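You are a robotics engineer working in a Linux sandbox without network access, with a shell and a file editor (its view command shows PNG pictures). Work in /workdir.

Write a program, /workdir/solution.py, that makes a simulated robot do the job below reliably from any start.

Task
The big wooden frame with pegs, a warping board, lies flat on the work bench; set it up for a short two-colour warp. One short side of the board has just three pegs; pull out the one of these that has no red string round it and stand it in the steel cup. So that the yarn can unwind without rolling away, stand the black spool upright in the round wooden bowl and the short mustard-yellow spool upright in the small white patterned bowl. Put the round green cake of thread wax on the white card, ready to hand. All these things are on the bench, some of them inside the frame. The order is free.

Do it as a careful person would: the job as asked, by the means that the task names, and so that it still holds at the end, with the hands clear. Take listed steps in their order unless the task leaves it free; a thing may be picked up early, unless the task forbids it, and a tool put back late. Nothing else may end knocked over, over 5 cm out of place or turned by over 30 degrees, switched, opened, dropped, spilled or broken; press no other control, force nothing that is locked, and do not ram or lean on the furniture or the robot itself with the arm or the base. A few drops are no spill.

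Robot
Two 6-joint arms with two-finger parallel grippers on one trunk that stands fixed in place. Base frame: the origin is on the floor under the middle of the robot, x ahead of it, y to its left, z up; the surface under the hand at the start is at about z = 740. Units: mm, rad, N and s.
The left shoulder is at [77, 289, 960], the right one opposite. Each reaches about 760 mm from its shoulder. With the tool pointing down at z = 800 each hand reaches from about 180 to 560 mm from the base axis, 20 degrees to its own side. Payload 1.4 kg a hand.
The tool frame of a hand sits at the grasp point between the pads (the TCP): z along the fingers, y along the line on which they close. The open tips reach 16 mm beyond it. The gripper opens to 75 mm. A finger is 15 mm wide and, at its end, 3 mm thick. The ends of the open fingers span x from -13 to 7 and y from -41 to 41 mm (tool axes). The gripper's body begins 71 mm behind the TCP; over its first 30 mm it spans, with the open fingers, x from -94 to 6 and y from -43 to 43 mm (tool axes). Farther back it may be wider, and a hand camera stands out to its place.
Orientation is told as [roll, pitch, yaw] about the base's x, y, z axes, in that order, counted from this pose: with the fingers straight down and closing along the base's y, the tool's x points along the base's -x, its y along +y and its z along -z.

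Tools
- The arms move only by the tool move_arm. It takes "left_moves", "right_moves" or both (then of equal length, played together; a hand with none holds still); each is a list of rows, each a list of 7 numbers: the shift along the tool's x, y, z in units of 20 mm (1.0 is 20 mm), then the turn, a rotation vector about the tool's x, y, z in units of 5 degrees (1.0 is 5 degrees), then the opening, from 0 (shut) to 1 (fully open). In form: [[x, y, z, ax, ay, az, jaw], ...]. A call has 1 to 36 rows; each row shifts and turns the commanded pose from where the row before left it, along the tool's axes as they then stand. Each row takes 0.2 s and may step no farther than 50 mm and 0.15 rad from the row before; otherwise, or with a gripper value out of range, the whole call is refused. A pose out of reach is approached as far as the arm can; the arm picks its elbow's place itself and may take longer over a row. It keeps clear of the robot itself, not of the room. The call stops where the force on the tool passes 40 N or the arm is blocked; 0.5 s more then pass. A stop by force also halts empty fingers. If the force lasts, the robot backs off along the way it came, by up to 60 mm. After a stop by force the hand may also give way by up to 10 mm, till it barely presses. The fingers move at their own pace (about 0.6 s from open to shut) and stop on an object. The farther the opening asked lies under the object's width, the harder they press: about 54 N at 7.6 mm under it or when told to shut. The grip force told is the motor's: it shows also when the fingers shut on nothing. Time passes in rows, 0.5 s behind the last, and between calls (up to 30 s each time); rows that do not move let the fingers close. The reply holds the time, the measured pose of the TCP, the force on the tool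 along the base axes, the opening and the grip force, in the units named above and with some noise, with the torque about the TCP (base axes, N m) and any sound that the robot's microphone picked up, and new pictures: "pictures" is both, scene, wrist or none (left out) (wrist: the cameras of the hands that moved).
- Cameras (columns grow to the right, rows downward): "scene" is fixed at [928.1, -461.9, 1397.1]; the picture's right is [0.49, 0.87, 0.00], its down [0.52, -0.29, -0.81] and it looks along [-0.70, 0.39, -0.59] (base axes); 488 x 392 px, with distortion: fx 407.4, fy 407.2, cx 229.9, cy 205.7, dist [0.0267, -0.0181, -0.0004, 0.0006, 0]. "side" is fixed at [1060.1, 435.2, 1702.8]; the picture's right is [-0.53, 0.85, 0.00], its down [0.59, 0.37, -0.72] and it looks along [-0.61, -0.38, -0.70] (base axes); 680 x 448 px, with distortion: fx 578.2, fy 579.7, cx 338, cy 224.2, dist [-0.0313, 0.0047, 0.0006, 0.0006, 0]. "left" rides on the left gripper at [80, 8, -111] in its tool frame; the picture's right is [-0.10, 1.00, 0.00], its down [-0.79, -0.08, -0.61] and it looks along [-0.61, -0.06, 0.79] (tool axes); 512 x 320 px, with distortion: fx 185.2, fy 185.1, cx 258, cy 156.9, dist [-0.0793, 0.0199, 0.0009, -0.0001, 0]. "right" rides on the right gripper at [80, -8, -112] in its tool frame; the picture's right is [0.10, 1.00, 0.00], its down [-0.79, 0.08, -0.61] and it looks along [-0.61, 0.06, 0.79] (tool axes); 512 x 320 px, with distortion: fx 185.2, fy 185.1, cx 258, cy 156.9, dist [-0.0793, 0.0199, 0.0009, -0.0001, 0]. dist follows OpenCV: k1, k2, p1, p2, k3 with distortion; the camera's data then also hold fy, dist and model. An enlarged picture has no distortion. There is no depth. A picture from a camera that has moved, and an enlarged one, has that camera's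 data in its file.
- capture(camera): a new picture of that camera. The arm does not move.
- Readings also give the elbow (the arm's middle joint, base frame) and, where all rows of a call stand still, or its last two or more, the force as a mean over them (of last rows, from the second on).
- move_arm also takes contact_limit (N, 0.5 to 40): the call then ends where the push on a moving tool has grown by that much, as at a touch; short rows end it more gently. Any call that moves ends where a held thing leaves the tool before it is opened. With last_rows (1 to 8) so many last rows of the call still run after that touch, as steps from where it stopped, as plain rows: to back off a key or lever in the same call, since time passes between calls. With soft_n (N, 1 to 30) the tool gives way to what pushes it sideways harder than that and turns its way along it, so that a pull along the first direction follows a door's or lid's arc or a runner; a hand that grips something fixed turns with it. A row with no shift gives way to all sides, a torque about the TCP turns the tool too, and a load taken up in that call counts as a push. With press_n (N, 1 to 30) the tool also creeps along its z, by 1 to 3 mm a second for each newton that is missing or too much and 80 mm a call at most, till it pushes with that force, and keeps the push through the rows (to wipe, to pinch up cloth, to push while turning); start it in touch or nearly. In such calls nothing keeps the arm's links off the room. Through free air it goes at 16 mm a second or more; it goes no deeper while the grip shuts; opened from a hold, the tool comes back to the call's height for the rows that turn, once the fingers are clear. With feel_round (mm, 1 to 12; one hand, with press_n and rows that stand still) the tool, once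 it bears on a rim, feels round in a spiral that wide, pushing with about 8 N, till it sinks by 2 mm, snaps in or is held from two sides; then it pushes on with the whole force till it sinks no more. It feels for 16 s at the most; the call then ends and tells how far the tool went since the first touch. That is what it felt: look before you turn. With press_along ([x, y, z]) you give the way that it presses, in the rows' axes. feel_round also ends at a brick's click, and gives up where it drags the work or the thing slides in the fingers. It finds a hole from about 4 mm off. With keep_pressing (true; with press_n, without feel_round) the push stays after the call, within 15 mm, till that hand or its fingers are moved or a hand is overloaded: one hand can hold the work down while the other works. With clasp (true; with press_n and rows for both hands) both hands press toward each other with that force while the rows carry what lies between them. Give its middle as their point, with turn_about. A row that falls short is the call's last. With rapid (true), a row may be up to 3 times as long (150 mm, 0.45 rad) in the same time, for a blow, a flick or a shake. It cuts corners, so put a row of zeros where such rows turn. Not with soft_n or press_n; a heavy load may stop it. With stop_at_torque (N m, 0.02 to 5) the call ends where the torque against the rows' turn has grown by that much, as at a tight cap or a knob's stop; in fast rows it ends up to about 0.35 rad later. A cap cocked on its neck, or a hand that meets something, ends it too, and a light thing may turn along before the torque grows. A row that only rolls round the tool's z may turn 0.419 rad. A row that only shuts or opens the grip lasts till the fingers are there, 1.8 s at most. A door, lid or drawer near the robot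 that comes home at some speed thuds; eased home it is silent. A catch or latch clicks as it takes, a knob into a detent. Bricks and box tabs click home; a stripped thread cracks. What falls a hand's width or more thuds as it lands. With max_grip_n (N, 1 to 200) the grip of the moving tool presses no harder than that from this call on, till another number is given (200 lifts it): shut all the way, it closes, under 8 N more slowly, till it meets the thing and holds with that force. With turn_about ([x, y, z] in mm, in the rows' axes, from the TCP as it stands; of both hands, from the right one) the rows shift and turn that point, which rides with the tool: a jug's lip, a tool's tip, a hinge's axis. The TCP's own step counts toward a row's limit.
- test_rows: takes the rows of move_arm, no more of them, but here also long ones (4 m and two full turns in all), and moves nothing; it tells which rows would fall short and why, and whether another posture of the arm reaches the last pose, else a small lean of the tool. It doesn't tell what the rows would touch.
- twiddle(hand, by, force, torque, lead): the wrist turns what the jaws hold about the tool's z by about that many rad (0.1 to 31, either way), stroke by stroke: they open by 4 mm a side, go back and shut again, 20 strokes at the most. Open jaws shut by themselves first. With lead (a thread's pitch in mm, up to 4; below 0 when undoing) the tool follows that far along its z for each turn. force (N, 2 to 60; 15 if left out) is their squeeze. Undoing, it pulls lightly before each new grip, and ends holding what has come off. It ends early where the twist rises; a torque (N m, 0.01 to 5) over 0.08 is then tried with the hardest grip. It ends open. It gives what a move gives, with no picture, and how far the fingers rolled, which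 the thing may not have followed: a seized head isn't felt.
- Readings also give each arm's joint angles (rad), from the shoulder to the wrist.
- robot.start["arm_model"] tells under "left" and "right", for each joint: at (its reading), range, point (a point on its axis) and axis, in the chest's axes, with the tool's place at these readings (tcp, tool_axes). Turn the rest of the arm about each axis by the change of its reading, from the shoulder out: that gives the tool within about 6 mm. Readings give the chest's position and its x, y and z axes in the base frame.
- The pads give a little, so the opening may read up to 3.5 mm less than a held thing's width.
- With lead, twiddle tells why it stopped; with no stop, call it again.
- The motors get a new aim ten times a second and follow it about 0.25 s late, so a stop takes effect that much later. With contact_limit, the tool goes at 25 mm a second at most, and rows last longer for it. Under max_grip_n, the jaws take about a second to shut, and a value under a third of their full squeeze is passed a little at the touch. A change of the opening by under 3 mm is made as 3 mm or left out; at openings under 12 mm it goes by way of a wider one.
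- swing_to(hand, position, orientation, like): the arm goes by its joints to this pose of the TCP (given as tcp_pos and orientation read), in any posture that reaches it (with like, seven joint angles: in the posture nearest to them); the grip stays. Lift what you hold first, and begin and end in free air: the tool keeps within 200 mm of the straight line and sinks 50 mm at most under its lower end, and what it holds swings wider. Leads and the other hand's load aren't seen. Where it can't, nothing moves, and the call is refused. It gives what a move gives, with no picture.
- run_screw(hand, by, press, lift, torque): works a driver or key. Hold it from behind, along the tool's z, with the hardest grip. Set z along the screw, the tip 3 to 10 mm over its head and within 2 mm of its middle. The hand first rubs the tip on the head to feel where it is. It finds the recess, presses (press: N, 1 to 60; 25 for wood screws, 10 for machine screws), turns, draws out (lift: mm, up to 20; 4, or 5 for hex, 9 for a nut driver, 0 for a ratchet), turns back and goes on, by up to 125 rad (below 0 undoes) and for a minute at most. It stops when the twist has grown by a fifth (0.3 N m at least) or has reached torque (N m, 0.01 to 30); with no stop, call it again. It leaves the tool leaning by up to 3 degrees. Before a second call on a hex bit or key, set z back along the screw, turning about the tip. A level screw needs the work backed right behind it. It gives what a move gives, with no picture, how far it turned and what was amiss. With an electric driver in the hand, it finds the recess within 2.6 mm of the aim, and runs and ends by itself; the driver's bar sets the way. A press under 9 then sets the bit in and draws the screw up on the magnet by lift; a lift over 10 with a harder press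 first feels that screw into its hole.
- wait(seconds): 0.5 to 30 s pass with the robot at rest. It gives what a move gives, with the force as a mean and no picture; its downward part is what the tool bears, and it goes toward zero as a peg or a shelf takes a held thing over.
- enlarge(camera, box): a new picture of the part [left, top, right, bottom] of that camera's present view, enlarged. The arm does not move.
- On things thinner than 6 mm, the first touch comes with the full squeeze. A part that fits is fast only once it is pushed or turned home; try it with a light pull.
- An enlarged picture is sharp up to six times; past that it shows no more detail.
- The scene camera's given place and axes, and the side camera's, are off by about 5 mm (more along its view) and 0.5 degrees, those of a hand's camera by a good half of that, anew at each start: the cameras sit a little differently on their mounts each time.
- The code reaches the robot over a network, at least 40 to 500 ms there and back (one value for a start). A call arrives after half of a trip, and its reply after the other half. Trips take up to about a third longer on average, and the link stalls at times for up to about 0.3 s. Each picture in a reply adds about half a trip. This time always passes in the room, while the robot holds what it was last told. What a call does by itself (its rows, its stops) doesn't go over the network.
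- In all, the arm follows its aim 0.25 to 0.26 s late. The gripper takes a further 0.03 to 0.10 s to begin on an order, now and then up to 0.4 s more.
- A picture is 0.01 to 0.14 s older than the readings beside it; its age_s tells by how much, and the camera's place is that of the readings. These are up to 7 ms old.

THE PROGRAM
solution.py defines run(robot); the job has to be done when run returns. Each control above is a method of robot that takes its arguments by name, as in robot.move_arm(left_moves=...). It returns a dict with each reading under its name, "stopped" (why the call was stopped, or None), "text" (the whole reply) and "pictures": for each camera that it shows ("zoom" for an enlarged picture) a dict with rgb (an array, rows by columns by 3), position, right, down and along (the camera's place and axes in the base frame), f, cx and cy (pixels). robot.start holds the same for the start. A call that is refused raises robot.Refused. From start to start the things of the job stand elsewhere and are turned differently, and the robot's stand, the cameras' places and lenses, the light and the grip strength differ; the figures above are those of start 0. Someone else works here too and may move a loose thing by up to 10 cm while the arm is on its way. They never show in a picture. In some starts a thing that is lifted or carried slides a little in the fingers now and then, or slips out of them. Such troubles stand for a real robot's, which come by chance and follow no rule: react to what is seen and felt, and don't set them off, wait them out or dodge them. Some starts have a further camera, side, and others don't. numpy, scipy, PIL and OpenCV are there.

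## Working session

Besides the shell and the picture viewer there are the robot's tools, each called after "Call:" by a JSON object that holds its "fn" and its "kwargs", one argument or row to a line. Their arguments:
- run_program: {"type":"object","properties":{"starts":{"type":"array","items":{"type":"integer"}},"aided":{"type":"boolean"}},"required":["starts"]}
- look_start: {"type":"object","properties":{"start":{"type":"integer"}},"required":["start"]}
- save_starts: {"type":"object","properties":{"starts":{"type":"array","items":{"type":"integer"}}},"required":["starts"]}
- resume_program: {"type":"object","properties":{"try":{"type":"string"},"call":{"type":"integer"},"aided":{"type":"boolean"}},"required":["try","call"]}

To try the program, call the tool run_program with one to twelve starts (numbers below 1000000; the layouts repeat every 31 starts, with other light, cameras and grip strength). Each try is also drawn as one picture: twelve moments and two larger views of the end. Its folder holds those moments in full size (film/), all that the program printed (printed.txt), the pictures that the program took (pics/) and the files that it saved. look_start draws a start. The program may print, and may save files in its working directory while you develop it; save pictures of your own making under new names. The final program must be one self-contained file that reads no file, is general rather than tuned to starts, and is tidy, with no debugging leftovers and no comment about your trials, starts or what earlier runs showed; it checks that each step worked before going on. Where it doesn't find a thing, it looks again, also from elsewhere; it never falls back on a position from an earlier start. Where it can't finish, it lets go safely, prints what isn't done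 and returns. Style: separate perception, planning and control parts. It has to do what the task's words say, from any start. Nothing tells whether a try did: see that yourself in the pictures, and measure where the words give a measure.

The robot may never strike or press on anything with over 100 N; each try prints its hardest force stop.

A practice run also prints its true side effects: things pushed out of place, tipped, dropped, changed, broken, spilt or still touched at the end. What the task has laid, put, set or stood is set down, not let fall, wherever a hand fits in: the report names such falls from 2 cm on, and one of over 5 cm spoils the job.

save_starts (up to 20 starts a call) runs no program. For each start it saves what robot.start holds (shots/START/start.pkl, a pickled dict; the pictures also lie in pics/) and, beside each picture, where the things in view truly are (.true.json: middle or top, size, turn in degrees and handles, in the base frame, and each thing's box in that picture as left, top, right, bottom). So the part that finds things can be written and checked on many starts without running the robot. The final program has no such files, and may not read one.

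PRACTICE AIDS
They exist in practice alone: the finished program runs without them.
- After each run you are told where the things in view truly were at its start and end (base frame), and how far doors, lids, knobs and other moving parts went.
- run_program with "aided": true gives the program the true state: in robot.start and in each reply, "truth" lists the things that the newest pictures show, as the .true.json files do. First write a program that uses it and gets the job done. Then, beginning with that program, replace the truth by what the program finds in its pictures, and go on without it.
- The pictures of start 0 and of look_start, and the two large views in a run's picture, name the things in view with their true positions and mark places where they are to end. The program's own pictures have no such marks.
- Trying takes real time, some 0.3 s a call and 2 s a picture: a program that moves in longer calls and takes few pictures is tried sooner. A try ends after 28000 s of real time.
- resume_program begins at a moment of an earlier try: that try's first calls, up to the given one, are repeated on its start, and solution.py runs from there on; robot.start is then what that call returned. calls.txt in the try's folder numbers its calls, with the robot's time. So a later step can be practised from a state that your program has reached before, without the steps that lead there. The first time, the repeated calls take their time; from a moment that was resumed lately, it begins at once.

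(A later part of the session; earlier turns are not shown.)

Call:
{"fn": "run_program", "kwargs": {
  "starts": [3000,3001,3002,3003,3004,3005,3006,3007,3008,3009,3010,3011]
}}

```text
start 3000: the program ran to its end; ended at 309 s after 182 calls; force stops 0; side effects: none; picture: runs/035_start3000/film.png
truly, at the start (base frame, mm): idle peg middle [480.0, -144.0, 863.0], turned -90.0 degrees; steel cup top [460.0, 100.0, 744.0], turned -90.0 degrees; yarn spool middle [470.0, 260.0, 797.0], turned -90.0 degrees; wooden bowl top [600.0, 190.0, 747.0], turned -90.0 degrees; yarn spool middle [340.0, -341.0, 779.0], turned -101.0 degrees; patterned bowl top [500.0, -294.0, 744.0], turned 82.0 degrees; wax cake middle [520.0, 0.0, 748.0], turned -90.0 degrees; warp card middle [610.0, 70.0, 740.0], turned -86.0 degrees; steel cup middle [460.0, 100.0, 798.0], turned -90.0 degrees; patterned bowl middle [500.0, -294.0, 768.0], turned 82.0 degrees; end peg middle [687.0, -145.0, 866.0], turned -90.0 degrees; wooden bowl middle [600.0, 190.0, 770.0], turned -90.0 degrees; tool drawer middle [486.0, -218.0, 626.0], slid to 0.0 (shut 0.0, open 300.0); old warp slip middle [615.0, -75.0, 740.0], its own corners [[583.0, -9.0, 740.0], [572.0, -135.0, 740.0], [647.0, -142.0, 740.0], [658.0, -15.0, 740.0]], 100% lying open; pencil middle [650.0, -165.0, 744.0], turned -2.0 degrees; warping board middle [615.0, 295.0, 776.0], turned -90.0 degrees
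truly, at the end (base frame, mm): idle peg middle [461.0, 102.0, 832.0], turned -66.0 degrees; steel cup top [460.0, 100.0, 744.0], turned -90.0 degrees; yarn spool middle [600.0, 189.0, 803.0], turned -98.0 degrees; wooden bowl top [599.0, 191.0, 747.0], turned -92.0 degrees; yarn spool middle [501.0, -292.0, 782.0], turned -77.0 degrees; patterned bowl top [500.0, -294.0, 744.0], turned 82.0 degrees; wax cake middle [612.0, 69.0, 749.0], turned -113.0 degrees; warp card middle [609.0, 70.0, 740.0], turned -86.0 degrees; patterned bowl middle [500.0, -294.0, 768.0], turned 82.0 degrees; start ring middle [578.0, 437.0, 743.0], turned -90.0 degrees; idle peg middle [412.0, 743.0, 840.0], turned -90.0 degrees; steel cup middle [460.0, 100.0, 798.0], turned -90.0 degrees; shuttle drawer middle [487.0, 457.0, 626.0], slid to 0.0 (shut 0.0, open 300.0); warping board middle [614.0, 295.0, 776.0], turned -90.0 degrees
truly, parts that move: tool drawer slides from 0 (shut) to 300 (open) mm: 0 at the start, 0 to 0 on the way, 0 at the end; zero key slides from 0 (shut) to 4 (open) mm: -0 at the start, -0 to -0 on the way, -0 at the end; shuttle drawer slides from 0 (shut) to 300 (open) mm: 0 at the start, 0 to 0 on the way, 0 at the end; count key slides from 0 (shut) to 4 (open) mm: -0 at the start, -0 to -0 on the way, -0 at the end

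start 3001: the program ran to its end; ended at 319 s after 174 calls; force stops 0; side effects: none; picture: runs/035_start3001/film.png
truly, at the start (base frame, mm): idle peg middle [480.0, -94.0, 863.0], turned -90.0 degrees; steel cup top [460.0, 150.0, 744.0], turned -90.0 degrees; yarn spool middle [470.0, 310.0, 797.0], turned -90.0 degrees; wooden bowl top [600.0, 240.0, 747.0], turned -90.0 degrees; yarn spool middle [354.0, -230.0, 779.0], turned 68.0 degrees; patterned bowl top [495.0, -287.0, 744.0], turned -40.0 degrees; wax cake middle [520.0, 50.0, 748.0], turned -90.0 degrees; warp card middle [610.0, 120.0, 740.0], turned -86.0 degrees; steel cup middle [460.0, 150.0, 798.0], turned -90.0 degrees; patterned bowl middle [495.0, -287.0, 768.0], turned -40.0 degrees; wooden bowl middle [600.0, 240.0, 770.0], turned -90.0 degrees; end counter middle [650.0, -470.0, 757.0], turned -90.0 degrees; zero key middle [662.0, -451.0, 775.0], slid to -0.0 (shut 0.0, open 4.0); count key middle [662.0, -485.0, 775.0], slid to -0.0 (shut 0.0, open 4.0)
truly, at the end (base frame, mm): idle peg middle [468.0, 145.0, 832.0], turned -67.0 degrees; steel cup top [460.0, 150.0, 744.0], turned -90.0 degrees; yarn spool middle [602.0, 238.0, 803.0], turned -97.0 degrees; wooden bowl top [600.0, 240.0, 747.0], turned -90.0 degrees; yarn spool middle [495.0, -287.0, 782.0], turned 55.0 degrees; patterned bowl top [495.0, -287.0, 744.0], turned -40.0 degrees; wax cake middle [614.0, 120.0, 749.0], turned -45.0 degrees; warp card middle [612.0, 120.0, 740.0], turned -86.0 degrees; patterned bowl middle [495.0, -287.0, 768.0], turned -40.0 degrees; steel cup middle [460.0, 150.0, 798.0], turned -90.0 degrees; start ring middle [578.0, 487.0, 743.0], turned -90.0 degrees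; warping board middle [614.0, 345.0, 776.0], turned -90.0 degrees; wooden bowl middle [600.0, 240.0, 770.0], turned -90.0 degrees; shuttle drawer middle [487.0, 507.0, 626.0], slid to 0.0 (shut 0.0, open 300.0)
truly, parts that move: zero key slides from 0 (shut) to 4 (open) mm: -0 at the start, -0 to -0 on the way, -0 at the end; count key slides from 0 (shut) to 4 (open) mm: -0 at the start, -0 to -0 on the way, -0 at the end; tool drawer slides from 0 (shut) to 300 (open) mm: 0 at the start, 0 to 0 on the way, 0 at the end; shuttle drawer slides from 0 (shut) to 300 (open) mm: 0 at the start, 0 to 0 on the way, 0 at the end

start 3002: the program ran to its end; ended at 267 s after 170 calls; force stops 0; side effects: none; picture: runs/035_start3002/film.png
truly, at the start (base frame, mm): idle peg middle [430.0, -144.0, 863.0], turned -90.0 degrees; steel cup top [410.0, 100.0, 744.0], turned -90.0 degrees; yarn spool middle [420.0, 260.0, 797.0], turned -90.0 degrees; wooden bowl top [550.0, 190.0, 747.0], turned -90.0 degrees; yarn spool middle [360.0, -354.0, 779.0], turned -130.0 degrees; patterned bowl top [450.0, -250.0, 744.0], turned -90.0 degrees; wax cake middle [470.0, 0.0, 748.0], turned -90.0 degrees; warp card middle [560.0, 70.0, 740.0], turned -86.0 degrees; steel cup middle [410.0, 100.0, 798.0], turned -90.0 degrees; wooden bowl middle [550.0, 190.0, 770.0], turned -90.0 degrees; patterned bowl middle [450.0, -250.0, 768.0], turned -90.0 degrees; warping board middle [565.0, 295.0, 776.0], turned -90.0 degrees; end counter middle [600.0, -520.0, 757.0], turned -90.0 degrees; count key middle [612.0, -535.0, 775.0], slid to -0.0 (shut 0.0, open 4.0); old warp slip middle [565.0, -75.0, 740.0], its own corners [[533.0, -9.0, 740.0], [522.0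, -135.0, 740.0], [597.0, -142.0, 740.0], [608.0, -15.0, 740.0]], 100% lying open; spare peg middle [615.0, 293.0, 753.0], turned -90.0 degrees
truly, at the end (base frame, mm): idle peg middle [410.0, 104.0, 832.0], turned -60.0 degrees; steel cup top [410.0, 100.0, 744.0], turned -90.0 degrees; yarn spool middle [552.0, 188.0, 803.0], turned -97.0 degrees; wooden bowl top [550.0, 190.0, 747.0], turned -90.0 degrees; yarn spool middle [450.0, -248.0, 782.0], turned -116.0 degrees; patterned bowl top [450.0, -250.0, 744.0], turned -90.0 degrees; wax cake middle [559.0, 68.0, 749.0], turned -112.0 degrees; warp card middle [558.0, 69.0, 740.0], turned -86.0 degrees; patterned bowl middle [450.0, -250.0, 768.0], turned -90.0 degrees; start ring middle [528.0, 437.0, 743.0], turned -90.0 degrees; steel cup middle [410.0, 100.0, 798.0], turned -90.0 degrees; idle peg middle [362.0, 743.0, 840.0], turned -90.0 degrees; warping board middle [564.0, 295.0, 776.0], turned -90.0 degrees; idle peg middle [431.0, 743.0, 841.0], turned -90.0 degrees; zero key middle [612.0, -501.0, 775.0], slid to -0.0 (shut 0.0, open 4.0); wooden bowl middle [550.0, 190.0, 770.0], turned -90.0 degrees
truly, parts that move: count key slides from 0 (shut) to 4 (open) mm: -0 at the start, -0 to -0 on the way, -0 at the end; tool drawer slides from 0 (shut) to 300 (open) mm: 0 at the start, 0 to 0 on the way, 0 at the end; zero key slides from 0 (shut) to 4 (open) mm: -0 at the start, -0 to -0 on the way, -0 at the end

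start 3003: the program ran to its end; ended at 403 s after 327 calls; force stops 0; side effects: none; picture: runs/035_start3003/film.png
truly, at the start (base frame, mm): idle peg middle [430.0, -144.0, 863.0], turned -90.0 degrees; steel cup top [410.0, 100.0, 744.0], turned -90.0 degrees; yarn spool middle [420.0, 260.0, 797.0], turned -90.0 degrees; wooden bowl top [550.0, 190.0, 747.0], turned -90.0 degrees; yarn spool middle [334.0, -346.0, 779.0], turned 85.0 degrees; patterned bowl top [438.0, -285.0, 744.0], turned 176.0 degrees; wax cake middle [470.0, 0.0, 748.0], turned -90.0 degrees; warp card middle [560.0, 70.0, 740.0], turned -86.0 degrees; steel cup middle [410.0, 100.0, 798.0], turned -90.0 degrees; wooden bowl middle [550.0, 190.0, 770.0], turned -90.0 degrees; patterned bowl middle [438.0, -285.0, 768.0], turned 176.0 degrees; warping board middle [565.0, 295.0, 776.0], turned -90.0 degrees; spare peg middle [615.0, 293.0, 753.0], turned -90.0 degrees; zero key middle [612.0, -501.0, 775.0], slid to -0.0 (shut 0.0, open 4.0); end counter middle [600.0, -520.0, 757.0], turned -90.0 degrees; old warp slip middle [565.0, -75.0, 740.0], its own corners [[533.0, -9.0, 740.0], [522.0, -135.0, 740.0], [597.0, -142.0, 740.0], [608.0, -15.0, 740.0]], 100% lying open
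truly, at the end (base frame, mm): idle peg middle [415.0, 98.0, 832.0], turned -67.0 degrees; steel cup top [410.0, 100.0, 744.0], turned -90.0 degrees; yarn spool middle [553.0, 188.0, 803.0], turned -98.0 degrees; wooden bowl top [550.0, 190.0, 747.0], turned -90.0 degrees; yarn spool middle [439.0, -284.0, 782.0], turned 123.0 degrees; patterned bowl top [438.0, -285.0, 744.0], turned 176.0 degrees; wax cake middle [561.0, 67.0, 749.0], turned -144.0 degrees; warp card middle [560.0, 70.0, 740.0], turned -86.0 degrees; patterned bowl middle [438.0, -285.0, 768.0], turned 176.0 degrees; start ring middle [528.0, 437.0, 743.0], turned -90.0 degrees; idle peg middle [362.0, 743.0, 840.0], turned -90.0 degrees; warping board middle [564.0, 295.0, 776.0], turned -90.0 degrees; steel cup middle [410.0, 100.0, 798.0], turned -90.0 degrees; idle peg middle [431.0, 743.0, 841.0], turned -90.0 degrees; zero key middle [612.0, -501.0, 775.0], slid to -0.0 (shut 0.0, open 4.0); end counter middle [600.0, -520.0, 757.0], turned -90.0 degrees
truly, parts that move: zero key slides from 0 (shut) to 4 (open) mm: -0 at the start, -0 to -0 on the way, -0 at the end; count key slides from 0 (shut) to 4 (open) mm: -0 at the start, -0 to -0 on the way, -0 at the end; tool drawer slides from 0 (shut) to 300 (open) mm: 0 at the start, 0 to 0 on the way, 0 at the end
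Setback: the wax is not where it was.
Setback: it slipped out of the fingers.
Setback: the fingers missed the wax.
Setback: it slipped out of the fingers.
Setback: stopped in row 2 (left hand): the held thing left the tool; the commanded pose is now the measured one.

start 3004: the program ran to its end; ended at 303 s after 191 calls; force stops 0; side effects: none; picture: runs/035_start3004/film.png
truly, at the start (base frame, mm): idle peg middle [430.0, -144.0, 863.0], turned -90.0 degrees; steel cup top [410.0, 100.0, 744.0], turned -90.0 degrees; yarn spool middle [420.0, 260.0, 797.0], turned -90.0 degrees; wooden bowl top [550.0, 190.0, 747.0], turned -90.0 degrees; yarn spool middle [301.0, -353.0, 779.0], turned 98.0 degrees; patterned bowl top [431.0, -277.0, 744.0], turned 71.0 degrees; wax cake middle [470.0, 0.0, 748.0], turned -90.0 degrees; warp card middle [560.0, 70.0, 740.0], turned -86.0 degrees; steel cup middle [410.0, 100.0, 798.0], turned -90.0 degrees; patterned bowl middle [431.0, -277.0, 768.0], turned 71.0 degrees; wooden bowl middle [550.0, 190.0, 770.0], turned -90.0 degrees; zero key middle [612.0, -501.0, 775.0], slid to -0.0 (shut 0.0, open 4.0); end counter middle [600.0, -520.0, 757.0], turned -90.0 degrees; count key middle [612.0, -535.0, 775.0], slid to -0.0 (shut 0.0, open 4.0); old warp slip middle [565.0, -75.0, 740.0], its own corners [[533.0, -9.0, 740.0], [522.0, -135.0, 740.0], [597.0, -142.0, 740.0], [608.0, -15.0, 740.0]], 100% lying open; warping board middle [565.0, 295.0, 776.0], turned -90.0 degrees
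truly, at the end (base frame, mm): idle peg middle [413.0, 97.0, 832.0], turned -67.0 degrees; steel cup top [408.0, 98.0, 744.0], turned -95.0 degrees; yarn spool middle [554.0, 185.0, 803.0], turned -97.0 degrees; wooden bowl top [550.0, 190.0, 747.0], turned -90.0 degrees; yarn spool middle [431.0, -277.0, 782.0], turned 60.0 degrees; wax cake middle [560.0, 72.0, 749.0], turned -148.0 degrees; warp card middle [558.0, 67.0, 740.0], turned -86.0 degrees; patterned bowl middle [431.0, -277.0, 768.0], turned 71.0 degrees; start ring middle [528.0, 437.0, 743.0], turned -90.0 degrees; steel cup middle [408.0, 98.0, 798.0], turned -95.0 degrees; warping board middle [564.0, 295.0, 776.0], turned -90.0 degrees; idle peg middle [362.0, 743.0, 840.0], turned -90.0 degrees; idle peg middle [431.0, 743.0, 841.0], turned -90.0 degrees; wooden bowl middle [550.0, 190.0, 770.0], turned -90.0 degrees; zero key middle [612.0, -501.0, 775.0], slid to -0.0 (shut 0.0, open 4.0); end counter middle [600.0, -520.0, 757.0], turned -90.0 degrees
truly, parts that move: zero key slides from 0 (shut) to 4 (open) mm: -0 at the start, -0 to -0 on the way, -0 at the end; count key slides from 0 (shut) to 4 (open) mm: -0 at the start, -0 to -0 on the way, -0 at the end; tool drawer slides from 0 (shut) to 300 (open) mm: 0 at the start, 0 to 0 on the way, 0 at the end
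Setback: the wax is not where it was.

start 3005: the program ran to its end; ended at 233 s after 177 calls; force stops 0; side effects: none; picture: runs/035_start3005/film.png
truly, at the start (base frame, mm): idle peg middle [430.0, -144.0, 863.0], turned -90.0 degrees; steel cup top [410.0, 100.0, 744.0], turned -90.0 degrees; yarn spool middle [420.0, 260.0, 797.0], turned -90.0 degrees; wooden bowl top [550.0, 190.0, 747.0], turned -90.0 degrees; yarn spool middle [351.0, -258.0, 779.0], turned -164.0 degrees; patterned bowl top [370.0, -351.0, 744.0], turned 89.0 degrees; wax cake middle [470.0, 0.0, 748.0], turned -90.0 degrees; warp card middle [560.0, 70.0, 740.0], turned -86.0 degrees; steel cup middle [410.0, 100.0, 798.0], turned -90.0 degrees; patterned bowl middle [370.0, -351.0, 768.0], turned 89.0 degrees; wooden bowl middle [550.0, 190.0, 770.0], turned -90.0 degrees; warping board middle [565.0, 295.0, 776.0], turned -90.0 degrees; zero key middle [612.0, -501.0, 775.0], slid to -0.0 (shut 0.0, open 4.0); end counter middle [600.0, -520.0, 757.0], turned -90.0 degrees; count key middle [612.0, -535.0, 775.0], slid to -0.0 (shut 0.0, open 4.0); spare peg middle [615.0, 293.0, 753.0], turned -90.0 degrees
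truly, at the end (base frame, mm): idle peg middle [415.0, 99.0, 832.0], turned -67.0 degrees; steel cup top [410.0, 100.0, 744.0], turned -90.0 degrees; yarn spool middle [553.0, 188.0, 803.0], turned -97.0 degrees; wooden bowl top [550.0, 190.0, 747.0], turned -90.0 degrees; yarn spool middle [368.0, -349.0, 782.0], turned -126.0 degrees; patterned bowl top [370.0, -351.0, 744.0], turned 89.0 degrees; wax cake middle [561.0, 68.0, 749.0], turned -112.0 degrees; warp card middle [559.0, 70.0, 740.0], turned -86.0 degrees; patterned bowl middle [370.0, -351.0, 768.0], turned 89.0 degrees; start ring middle [528.0, 437.0, 743.0], turned -90.0 degrees; idle peg middle [362.0, 743.0, 840.0], turned -90.0 degrees; warping board middle [564.0, 295.0, 776.0], turned -90.0 degrees; steel cup middle [410.0, 100.0, 798.0], turned -90.0 degrees; idle peg middle [431.0, 743.0, 841.0], turned -90.0 degrees; wooden bowl middle [550.0, 190.0, 770.0], turned -90.0 degrees; zero key middle [612.0, -501.0, 775.0], slid to -0.0 (shut 0.0, open 4.0)
truly, parts that move: zero key slides from 0 (shut) to 4 (open) mm: -0 at the start, -0 to -0 on the way, -0 at the end; count key slides from 0 (shut) to 4 (open) mm: -0 at the start, -0 to -0 on the way, -0 at the end; tool drawer slides from 0 (shut) to 300 (open) mm: 0 at the start, 0 to 0 on the way, 0 at the end

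start 3006: the program ran to its end; ended at 258 s after 172 calls; force stops 0; side effects: none; picture: runs/035_start3006/film.png
truly, at the start (base frame, mm): idle peg middle [430.0, -94.0, 863.0], turned -90.0 degrees; steel cup top [410.0, 150.0, 744.0], turned -90.0 degrees; yarn spool middle [420.0, 310.0, 797.0], turned -90.0 degrees; wooden bowl top [550.0, 240.0, 747.0], turned -90.0 degrees; yarn spool middle [332.0, -251.0, 779.0], turned -117.0 degrees; patterned bowl top [445.0, -202.0, 744.0], turned -91.0 degrees; wax cake middle [470.0, 50.0, 748.0], turned -90.0 degrees; warp card middle [560.0, 120.0, 740.0], turned -86.0 degrees; steel cup middle [410.0, 150.0, 798.0], turned -90.0 degrees; wooden bowl middle [550.0, 240.0, 770.0], turned -90.0 degrees; patterned bowl middle [445.0, -202.0, 768.0], turned -91.0 degrees; warping board middle [565.0, 345.0, 776.0], turned -90.0 degrees; old warp slip middle [565.0, -25.0, 740.0], its own corners [[533.0, 41.0, 740.0], [522.0, -85.0, 740.0], [597.0, -92.0, 740.0], [608.0, 35.0, 740.0]], 100% lying open; zero key middle [612.0, -451.0, 775.0], slid to -0.0 (shut 0.0, open 4.0); count key middle [612.0, -485.0, 775.0], slid to -0.0 (shut 0.0, open 4.0); end counter middle [600.0, -470.0, 757.0], turned -90.0 degrees
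truly, at the end (base frame, mm): idle peg middle [413.0, 147.0, 832.0], turned -67.0 degrees; steel cup top [410.0, 150.0, 744.0], turned -90.0 degrees; yarn spool middle [553.0, 238.0, 803.0], turned -98.0 degrees; wooden bowl top [550.0, 240.0, 747.0], turned -90.0 degrees; yarn spool middle [444.0, -200.0, 782.0], turned -109.0 degrees; patterned bowl top [445.0, -202.0, 744.0], turned -91.0 degrees; wax cake middle [560.0, 119.0, 749.0], turned -112.0 degrees; warp card middle [559.0, 120.0, 740.0], turned -86.0 degrees; patterned bowl middle [445.0, -202.0, 768.0], turned -91.0 degrees; steel cup middle [410.0, 150.0, 798.0], turned -90.0 degrees; start ring middle [528.0, 487.0, 743.0], turned -90.0 degrees; warping board middle [564.0, 345.0, 776.0], turned -90.0 degrees; wooden bowl middle [550.0, 240.0, 770.0], turned -90.0 degrees; zero key middle [612.0, -451.0, 775.0], slid to -0.0 (shut 0.0, open 4.0); end counter middle [600.0, -470.0, 757.0], turned -90.0 degrees; count key middle [612.0, -485.0, 775.0], slid to -0.0 (shut 0.0, open 4.0)
truly, parts that move: zero key slides from 0 (shut) to 4 (open) mm: -0 at the start, -0 to -0 on the way, -0 at the end; count key slides from 0 (shut) to 4 (open) mm: -0 at the start, -0 to -0 on the way, -0 at the end; tool drawer slides from 0 (shut) to 300 (open) mm: 0 at the start, 0 to 0 on the way, 0 at the end

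start 3007: the program ran to its end; ended at 236 s after 177 calls; force stops 0; side effects: none; picture: runs/035_start3007/film.png
truly, at the start (base frame, mm): idle peg middle [380.0, -144.0, 863.0], turned -90.0 degrees; steel cup top [360.0, 100.0, 744.0], turned -90.0 degrees; yarn spool middle [370.0, 260.0, 797.0], turned -90.0 degrees; wooden bowl top [500.0, 190.0, 747.0], turned -90.0 degrees; yarn spool middle [252.0, -371.0, 779.0], turned 102.0 degrees; patterned bowl top [389.0, -298.0, 744.0], turned 145.0 degrees; wax cake middle [420.0, 0.0, 748.0], turned -90.0 degrees; warp card middle [510.0, 70.0, 740.0], turned -86.0 degrees; steel cup middle [360.0, 100.0, 798.0], turned -90.0 degrees; patterned bowl middle [389.0, -298.0, 768.0], turned 145.0 degrees; end peg middle [587.0, -145.0, 866.0], turned -90.0 degrees; wooden bowl middle [500.0, 190.0, 770.0], turned -90.0 degrees; pencil middle [550.0, -165.0, 744.0], turned -2.0 degrees; old warp slip middle [515.0, -75.0, 740.0], its own corners [[483.0, -9.0, 740.0], [472.0, -135.0, 740.0], [547.0, -142.0, 740.0], [558.0, -15.0, 740.0]], 100% lying open; warping board middle [515.0, 295.0, 776.0], turned -90.0 degrees; turning peg middle [656.0, -145.0, 872.0], turned -90.0 degrees
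truly, at the end (base frame, mm): idle peg middle [363.0, 98.0, 832.0], turned -66.0 degrees; steel cup top [360.0, 100.0, 744.0], turned -90.0 degrees; yarn spool middle [502.0, 185.0, 803.0], turned -96.0 degrees; wooden bowl top [500.0, 190.0, 747.0], turned -90.0 degrees; yarn spool middle [388.0, -296.0, 782.0], turned -168.0 degrees; patterned bowl top [389.0, -298.0, 744.0], turned 145.0 degrees; wax cake middle [510.0, 70.0, 749.0], turned -120.0 degrees; warp card middle [509.0, 70.0, 740.0], turned -86.0 degrees; patterned bowl middle [389.0, -298.0, 768.0], turned 145.0 degrees; start ring middle [478.0, 437.0, 743.0], turned -90.0 degrees; warping board middle [514.0, 295.0, 776.0], turned -90.0 degrees; steel cup middle [360.0, 100.0, 798.0], turned -90.0 degrees; zero key middle [562.0, -501.0, 775.0], slid to -0.0 (shut 0.0, open 4.0); end counter middle [550.0, -520.0, 757.0], turned -90.0 degrees; count key middle [562.0, -535.0, 775.0], slid to -0.0 (shut 0.0, open 4.0); wooden bowl middle [500.0, 190.0, 770.0], turned -90.0 degrees
truly, parts that move: zero key slides from 0 (shut) to 4 (open) mm: -0 at the start, -0 to -0 on the way, -0 at the end; count key slides from 0 (shut) to 4 (open) mm: -0 at the start, -0 to -0 on the way, -0 at the end

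start 3008: the program ran to its end; ended at 239 s after 182 calls; force stops 0; side effects: none; picture: runs/035_start3008/film.png
truly, at the start (base frame, mm): idle peg middle [430.0, -144.0, 863.0], turned -90.0 degrees; steel cup top [410.0, 100.0, 744.0], turned -90.0 degrees; yarn spool middle [420.0, 260.0, 797.0], turned -90.0 degrees; wooden bowl top [550.0, 190.0, 747.0], turned -90.0 degrees; yarn spool middle [358.0, -245.0, 779.0], turned 26.0 degrees; patterned bowl top [372.0, -353.0, 744.0], turned -110.0 degrees; wax cake middle [470.0, 0.0, 748.0], turned -90.0 degrees; warp card middle [560.0, 70.0, 740.0], turned -86.0 degrees; patterned bowl middle [372.0, -353.0, 768.0], turned -110.0 degrees; steel cup middle [410.0, 100.0, 798.0], turned -90.0 degrees; wooden bowl middle [550.0, 190.0, 770.0], turned -90.0 degrees; zero key middle [612.0, -501.0, 775.0], slid to -0.0 (shut 0.0, open 4.0); end counter middle [600.0, -520.0, 757.0], turned -90.0 degrees; count key middle [612.0, -535.0, 775.0], slid to -0.0 (shut 0.0, open 4.0); old warp slip middle [565.0, -75.0, 740.0], its own corners [[533.0, -9.0, 740.0], [522.0, -135.0, 740.0], [597.0, -142.0, 740.0], [608.0, -15.0, 740.0]], 100% lying open; warping board middle [565.0, 295.0, 776.0], turned -90.0 degrees
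truly, at the end (base frame, mm): idle peg middle [413.0, 98.0, 832.0], turned -67.0 degrees; steel cup top [410.0, 100.0, 744.0], turned -90.0 degrees; yarn spool middle [551.0, 187.0, 803.0], turned -97.0 degrees; wooden bowl top [550.0, 190.0, 747.0], turned -90.0 degrees; yarn spool middle [370.0, -353.0, 782.0], turned 5.0 degrees; patterned bowl top [372.0, -353.0, 744.0], turned -110.0 degrees; wax cake middle [561.0, 68.0, 749.0], turned -121.0 degrees; warp card middle [559.0, 70.0, 740.0], turned -86.0 degrees; patterned bowl middle [372.0, -353.0, 768.0], turned -110.0 degrees; start ring middle [528.0, 437.0, 743.0], turned -90.0 degrees; warping board middle [564.0, 295.0, 776.0], turned -90.0 degrees; steel cup middle [410.0, 100.0, 798.0], turned -90.0 degrees; wooden bowl middle [550.0, 190.0, 770.0], turned -90.0 degrees; zero key middle [612.0, -501.0, 775.0], slid to -0.0 (shut 0.0, open 4.0); end counter middle [600.0, -520.0, 757.0], turned -90.0 degrees; spare peg middle [615.0, 353.0, 753.0], turned -90.0 degrees
truly, parts that move: zero key slides from 0 (shut) to 4 (open) mm: -0 at the start, -0 to -0 on the way, -0 at the end; count key slides from 0 (shut) to 4 (open) mm: -0 at the start, -0 to -0 on the way, -0 at the end; tool drawer slides from 0 (shut) to 300 (open) mm: 0 at the start, 0 to 0 on the way, 0 at the end

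start 3009: the program ran to its end; ended at 280 s after 176 calls; force stops 0; side effects: none; picture: runs/035_start3009/film.png
truly, at the start (base frame, mm): idle peg middle [430.0, -144.0, 863.0], turned -90.0 degrees; steel cup top [410.0, 100.0, 744.0], turned -90.0 degrees; yarn spool middle [420.0, 260.0, 797.0], turned -90.0 degrees; wooden bowl top [550.0, 190.0, 747.0], turned -90.0 degrees; yarn spool middle [283.0, -323.0, 779.0], turned 94.0 degrees; patterned bowl top [461.0, -311.0, 744.0], turned -173.0 degrees; wax cake middle [470.0, 0.0, 748.0], turned -90.0 degrees; warp card middle [560.0, 70.0, 740.0], turned -86.0 degrees; steel cup middle [410.0, 100.0, 798.0], turned -90.0 degrees; wooden bowl middle [550.0, 190.0, 770.0], turned -90.0 degrees; patterned bowl middle [461.0, -311.0, 768.0], turned -173.0 degrees; warping board middle [565.0, 295.0, 776.0], turned -90.0 degrees; old warp slip middle [565.0, -75.0, 740.0], its own corners [[533.0, -9.0, 740.0], [522.0, -135.0, 740.0], [597.0, -142.0, 740.0], [608.0, -15.0, 740.0]], 100% lying open; zero key middle [612.0, -501.0, 775.0], slid to -0.0 (shut 0.0, open 4.0); end counter middle [600.0, -520.0, 757.0], turned -90.0 degrees; count key middle [612.0, -535.0, 775.0], slid to -0.0 (shut 0.0, open 4.0)
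truly, at the end (base frame, mm): idle peg middle [415.0, 96.0, 832.0], turned -72.0 degrees; steel cup top [410.0, 100.0, 744.0], turned -90.0 degrees; yarn spool middle [554.0, 187.0, 803.0], turned -98.0 degrees; wooden bowl top [550.0, 190.0, 747.0], turned -90.0 degrees; yarn spool middle [459.0, -312.0, 782.0], turned 169.0 degrees; patterned bowl top [461.0, -311.0, 744.0], turned -173.0 degrees; wax cake middle [564.0, 66.0, 749.0], turned -113.0 degrees; warp card middle [559.0, 71.0, 740.0], turned -86.0 degrees; patterned bowl middle [461.0, -311.0, 768.0], turned -173.0 degrees; start ring middle [528.0, 437.0, 743.0], turned -90.0 degrees; idle peg middle [362.0, 743.0, 840.0], turned -90.0 degrees; steel cup middle [410.0, 100.0, 798.0], turned -90.0 degrees; warping board middle [564.0, 295.0, 776.0], turned -90.0 degrees; idle peg middle [431.0, 743.0, 841.0], turned -90.0 degrees; zero key middle [612.0, -501.0, 775.0], slid to -0.0 (shut 0.0, open 4.0); wooden bowl middle [550.0, 190.0, 770.0], turned -90.0 degrees
truly, parts that move: zero key slides from 0 (shut) to 4 (open) mm: -0 at the start, -0 to -0 on the way, -0 at the end; count key slides from 0 (shut) to 4 (open) mm: -0 at the start, -0 to -0 on the way, -0 at the end; tool drawer slides from 0 (shut) to 300 (open) mm: 0 at the start, 0 to 0 on the way, 0 at the end

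start 3010: the program ran to its end; ended at 246 s after 175 calls; force stops 0; side effects: none; picture: runs/035_start3010/film.png
truly, at the start (base frame, mm): idle peg middle [430.0, -144.0, 863.0], turned -90.0 degrees; steel cup top [410.0, 100.0, 744.0], turned -90.0 degrees; yarn spool middle [420.0, 260.0, 797.0], turned -90.0 degrees; wooden bowl top [550.0, 190.0, 747.0], turned -90.0 degrees; yarn spool middle [318.0, -292.0, 779.0], turned 2.0 degrees; patterned bowl top [425.0, -344.0, 744.0], turned 0.0 degrees; wax cake middle [470.0, 0.0, 748.0], turned -90.0 degrees; warp card middle [560.0, 70.0, 740.0], turned -86.0 degrees; steel cup middle [410.0, 100.0, 798.0], turned -90.0 degrees; patterned bowl middle [425.0, -344.0, 768.0], turned 0.0 degrees; wooden bowl middle [550.0, 190.0, 770.0], turned -90.0 degrees; old warp slip middle [565.0, -75.0, 740.0], its own corners [[533.0, -9.0, 740.0], [522.0, -135.0, 740.0], [597.0, -142.0, 740.0], [608.0, -15.0, 740.0]], 100% lying open; zero key middle [612.0, -501.0, 775.0], slid to -0.0 (shut 0.0, open 4.0); end counter middle [600.0, -520.0, 757.0], turned -90.0 degrees; count key middle [612.0, -535.0, 775.0], slid to -0.0 (shut 0.0, open 4.0); warping board middle [565.0, 295.0, 776.0], turned -90.0 degrees
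truly, at the end (base frame, mm): idle peg middle [412.0, 96.0, 832.0], turned -66.0 degrees; steel cup top [410.0, 100.0, 744.0], turned -90.0 degrees; yarn spool middle [554.0, 187.0, 803.0], turned -98.0 degrees; wooden bowl top [550.0, 190.0, 747.0], turned -90.0 degrees; yarn spool middle [423.0, -343.0, 782.0], turned -35.0 degrees; patterned bowl top [425.0, -344.0, 744.0], turned 0.0 degrees; wax cake middle [562.0, 65.0, 749.0], turned -113.0 degrees; warp card middle [561.0, 68.0, 740.0], turned -86.0 degrees; patterned bowl middle [425.0, -344.0, 768.0], turned 0.0 degrees; start ring middle [528.0, 437.0, 743.0], turned -90.0 degrees; idle peg middle [362.0, 743.0, 840.0], turned -90.0 degrees; steel cup middle [410.0, 100.0, 798.0], turned -90.0 degrees; warping board middle [564.0, 295.0, 776.0], turned -90.0 degrees; idle peg middle [431.0, 743.0, 841.0], turned -90.0 degrees; zero key middle [612.0, -501.0, 775.0], slid to -0.0 (shut 0.0, open 4.0); end counter middle [600.0, -520.0, 757.0], turned -90.0 degrees
truly, parts that move: zero key slides from 0 (shut) to 4 (open) mm: -0 at the start, -0 to -0 on the way, -0 at the end; count key slides from 0 (shut) to 4 (open) mm: -0 at the start, -0 to -0 on the way, -0 at the end; tool drawer slides from 0 (shut) to 300 (open) mm: 0 at the start, 0 to 0 on the way, 0 at the end

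start 3011: the program ran to its end; ended at 231 s after 171 calls; force stops 0; side effects: none; picture: runs/035_start3011/film.png
truly, at the start (base frame, mm): idle peg middle [430.0, -144.0, 863.0], turned -90.0 degrees; steel cup top [410.0, 100.0, 744.0], turned -90.0 degrees; yarn spool middle [420.0, 260.0, 797.0], turned -90.0 degrees; wooden bowl top [550.0, 190.0, 747.0], turned -90.0 degrees; yarn spool middle [319.0, -303.0, 779.0], turned -91.0 degrees; patterned bowl top [428.0, -340.0, 744.0], turned 86.0 degrees; wax cake middle [470.0, 0.0, 748.0], turned -90.0 degrees; warp card middle [560.0, 70.0, 740.0], turned -86.0 degrees; steel cup middle [410.0, 100.0, 798.0], turned -90.0 degrees; patterned bowl middle [428.0, -340.0, 768.0], turned 86.0 degrees; wooden bowl middle [550.0, 190.0, 770.0], turned -90.0 degrees; warping board middle [565.0, 295.0, 776.0], turned -90.0 degrees; zero key middle [612.0, -501.0, 775.0], slid to -0.0 (shut 0.0, open 4.0); end counter middle [600.0, -520.0, 757.0], turned -90.0 degrees; count key middle [612.0, -535.0, 775.0], slid to -0.0 (shut 0.0, open 4.0); spare peg middle [615.0, 293.0, 753.0], turned -90.0 degrees
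truly, at the end (base frame, mm): idle peg middle [415.0, 97.0, 832.0], turned -67.0 degrees; steel cup top [410.0, 100.0, 744.0], turned -90.0 degrees; yarn spool middle [551.0, 187.0, 803.0], turned -97.0 degrees; wooden bowl top [550.0, 190.0, 747.0], turned -90.0 degrees; yarn spool middle [428.0, -340.0, 782.0], turned -62.0 degrees; patterned bowl top [428.0, -340.0, 744.0], turned 86.0 degrees; wax cake middle [561.0, 67.0, 749.0], turned -113.0 degrees; warp card middle [560.0, 70.0, 740.0], turned -86.0 degrees; patterned bowl middle [428.0, -340.0, 768.0], turned 86.0 degrees; start ring middle [528.0, 437.0, 743.0], turned -90.0 degrees; idle peg middle [362.0, 743.0, 840.0], turned -90.0 degrees; steel cup middle [410.0, 100.0, 798.0], turned -90.0 degrees; warping board middle [564.0, 295.0, 776.0], turned -90.0 degrees; idle peg middle [431.0, 743.0, 841.0], turned -90.0 degrees; zero key middle [612.0, -501.0, 775.0], slid to -0.0 (shut 0.0, open 4.0); end counter middle [600.0, -520.0, 757.0], turned -90.0 degrees
truly, parts that move: zero key slides from 0 (shut) to 4 (open) mm: -0 at the start, -0 to -0 on the way, -0 at the end; count key slides from 0 (shut) to 4 (open) mm: -0 at the start, -0 to -0 on the way, -0 at the end; tool drawer slides from 0 (shut) to 300 (open) mm: 0 at the start, 0 to 0 on the way, 0 at the end
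```

View /workdir/runs/035_start3003/film.png

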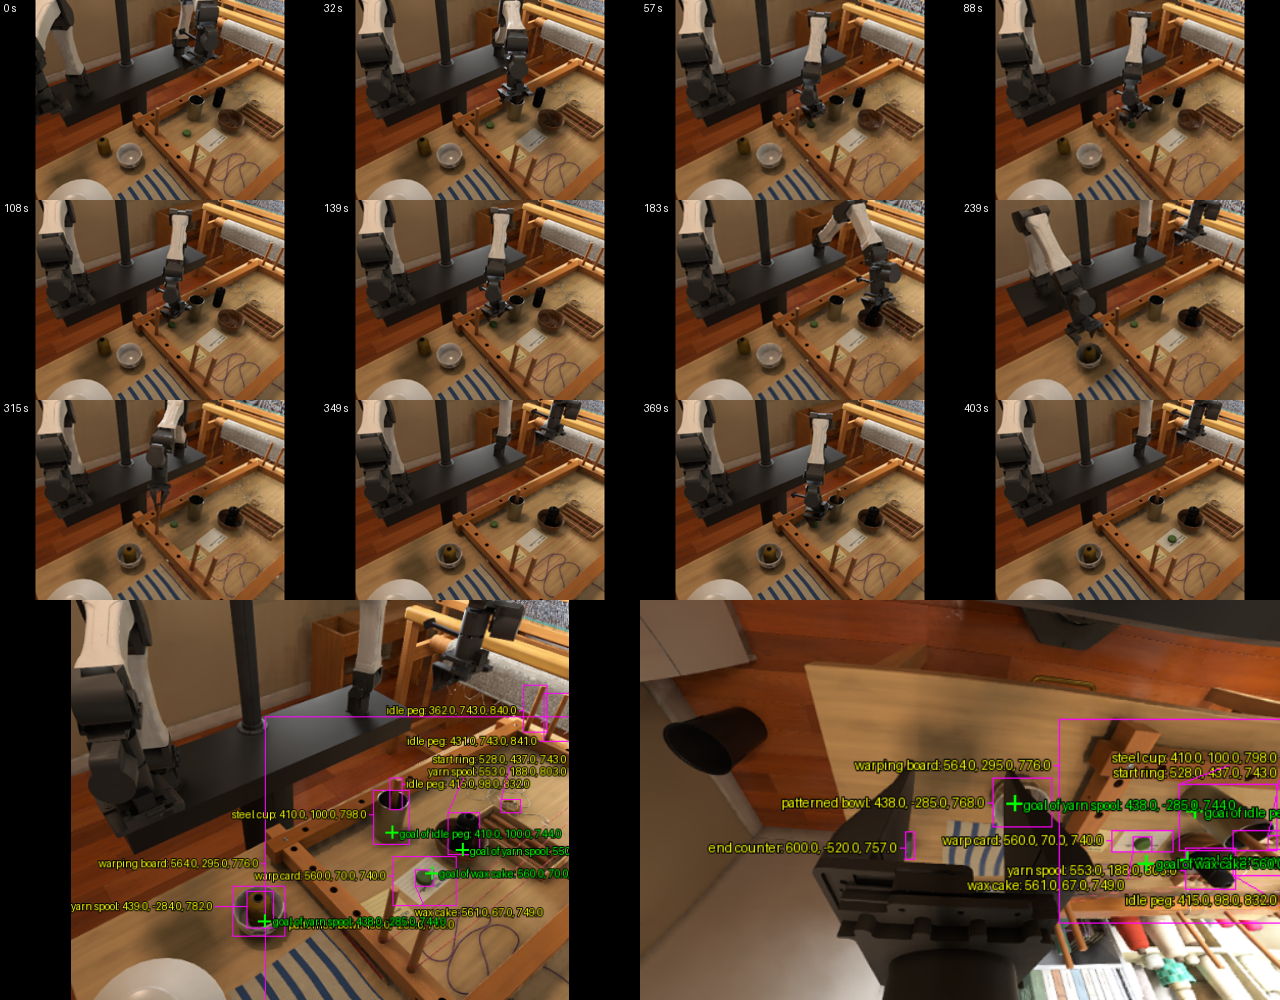

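```bash
cd /workdir/runs/035_start3003 && ls && cat printed.txt && head -c 600 calls.txt && wc -l calls.txt && ls pics | wc -l
```

```text
calls.txt
film
film.png
pics
printed.txt
solution.py
Setback: the wax is not where it was.
Setback: it slipped out of the fingers.
Setback: the fingers missed the wax.
Setback: it slipped out of the fingers.
Setback: stopped in row 2 (left hand): the held thing left the tool; the commanded pose is now the measured one.
1 12.4 s enlarge
2 12.6 s enlarge
3 12.7 s enlarge
4 12.9 s enlarge
5 13.1 s enlarge
6 13.3 s enlarge
7 16.3 s move_arm
8 17.8 s move_arm
9 20.2 s move_arm
10 20.2 s capture
11 23.6 s move_arm
12 24.3 s move_arm
13 25.1 s move_arm
14 25.9 s move_arm
15 25.9 s capture
16 26.3 s capture
17 26.4 s capture
18 30.9 s move_arm
19 31.7 s move_arm
20 31.7 s capture
21 31.8 s capture
22 31.9 s capture
23 32.0 s capture
24 36.4 s move_arm
25 38.4 s move_arm
26 38.4 s capture
27 38.8 s capture
28 38.9 s capture
29 42.5 s move_arm
30 43.3 s move_arm
31 43.3 s capture
32 43.7 s capture
33 43.8 s capture
34327 calls.txt
296
```

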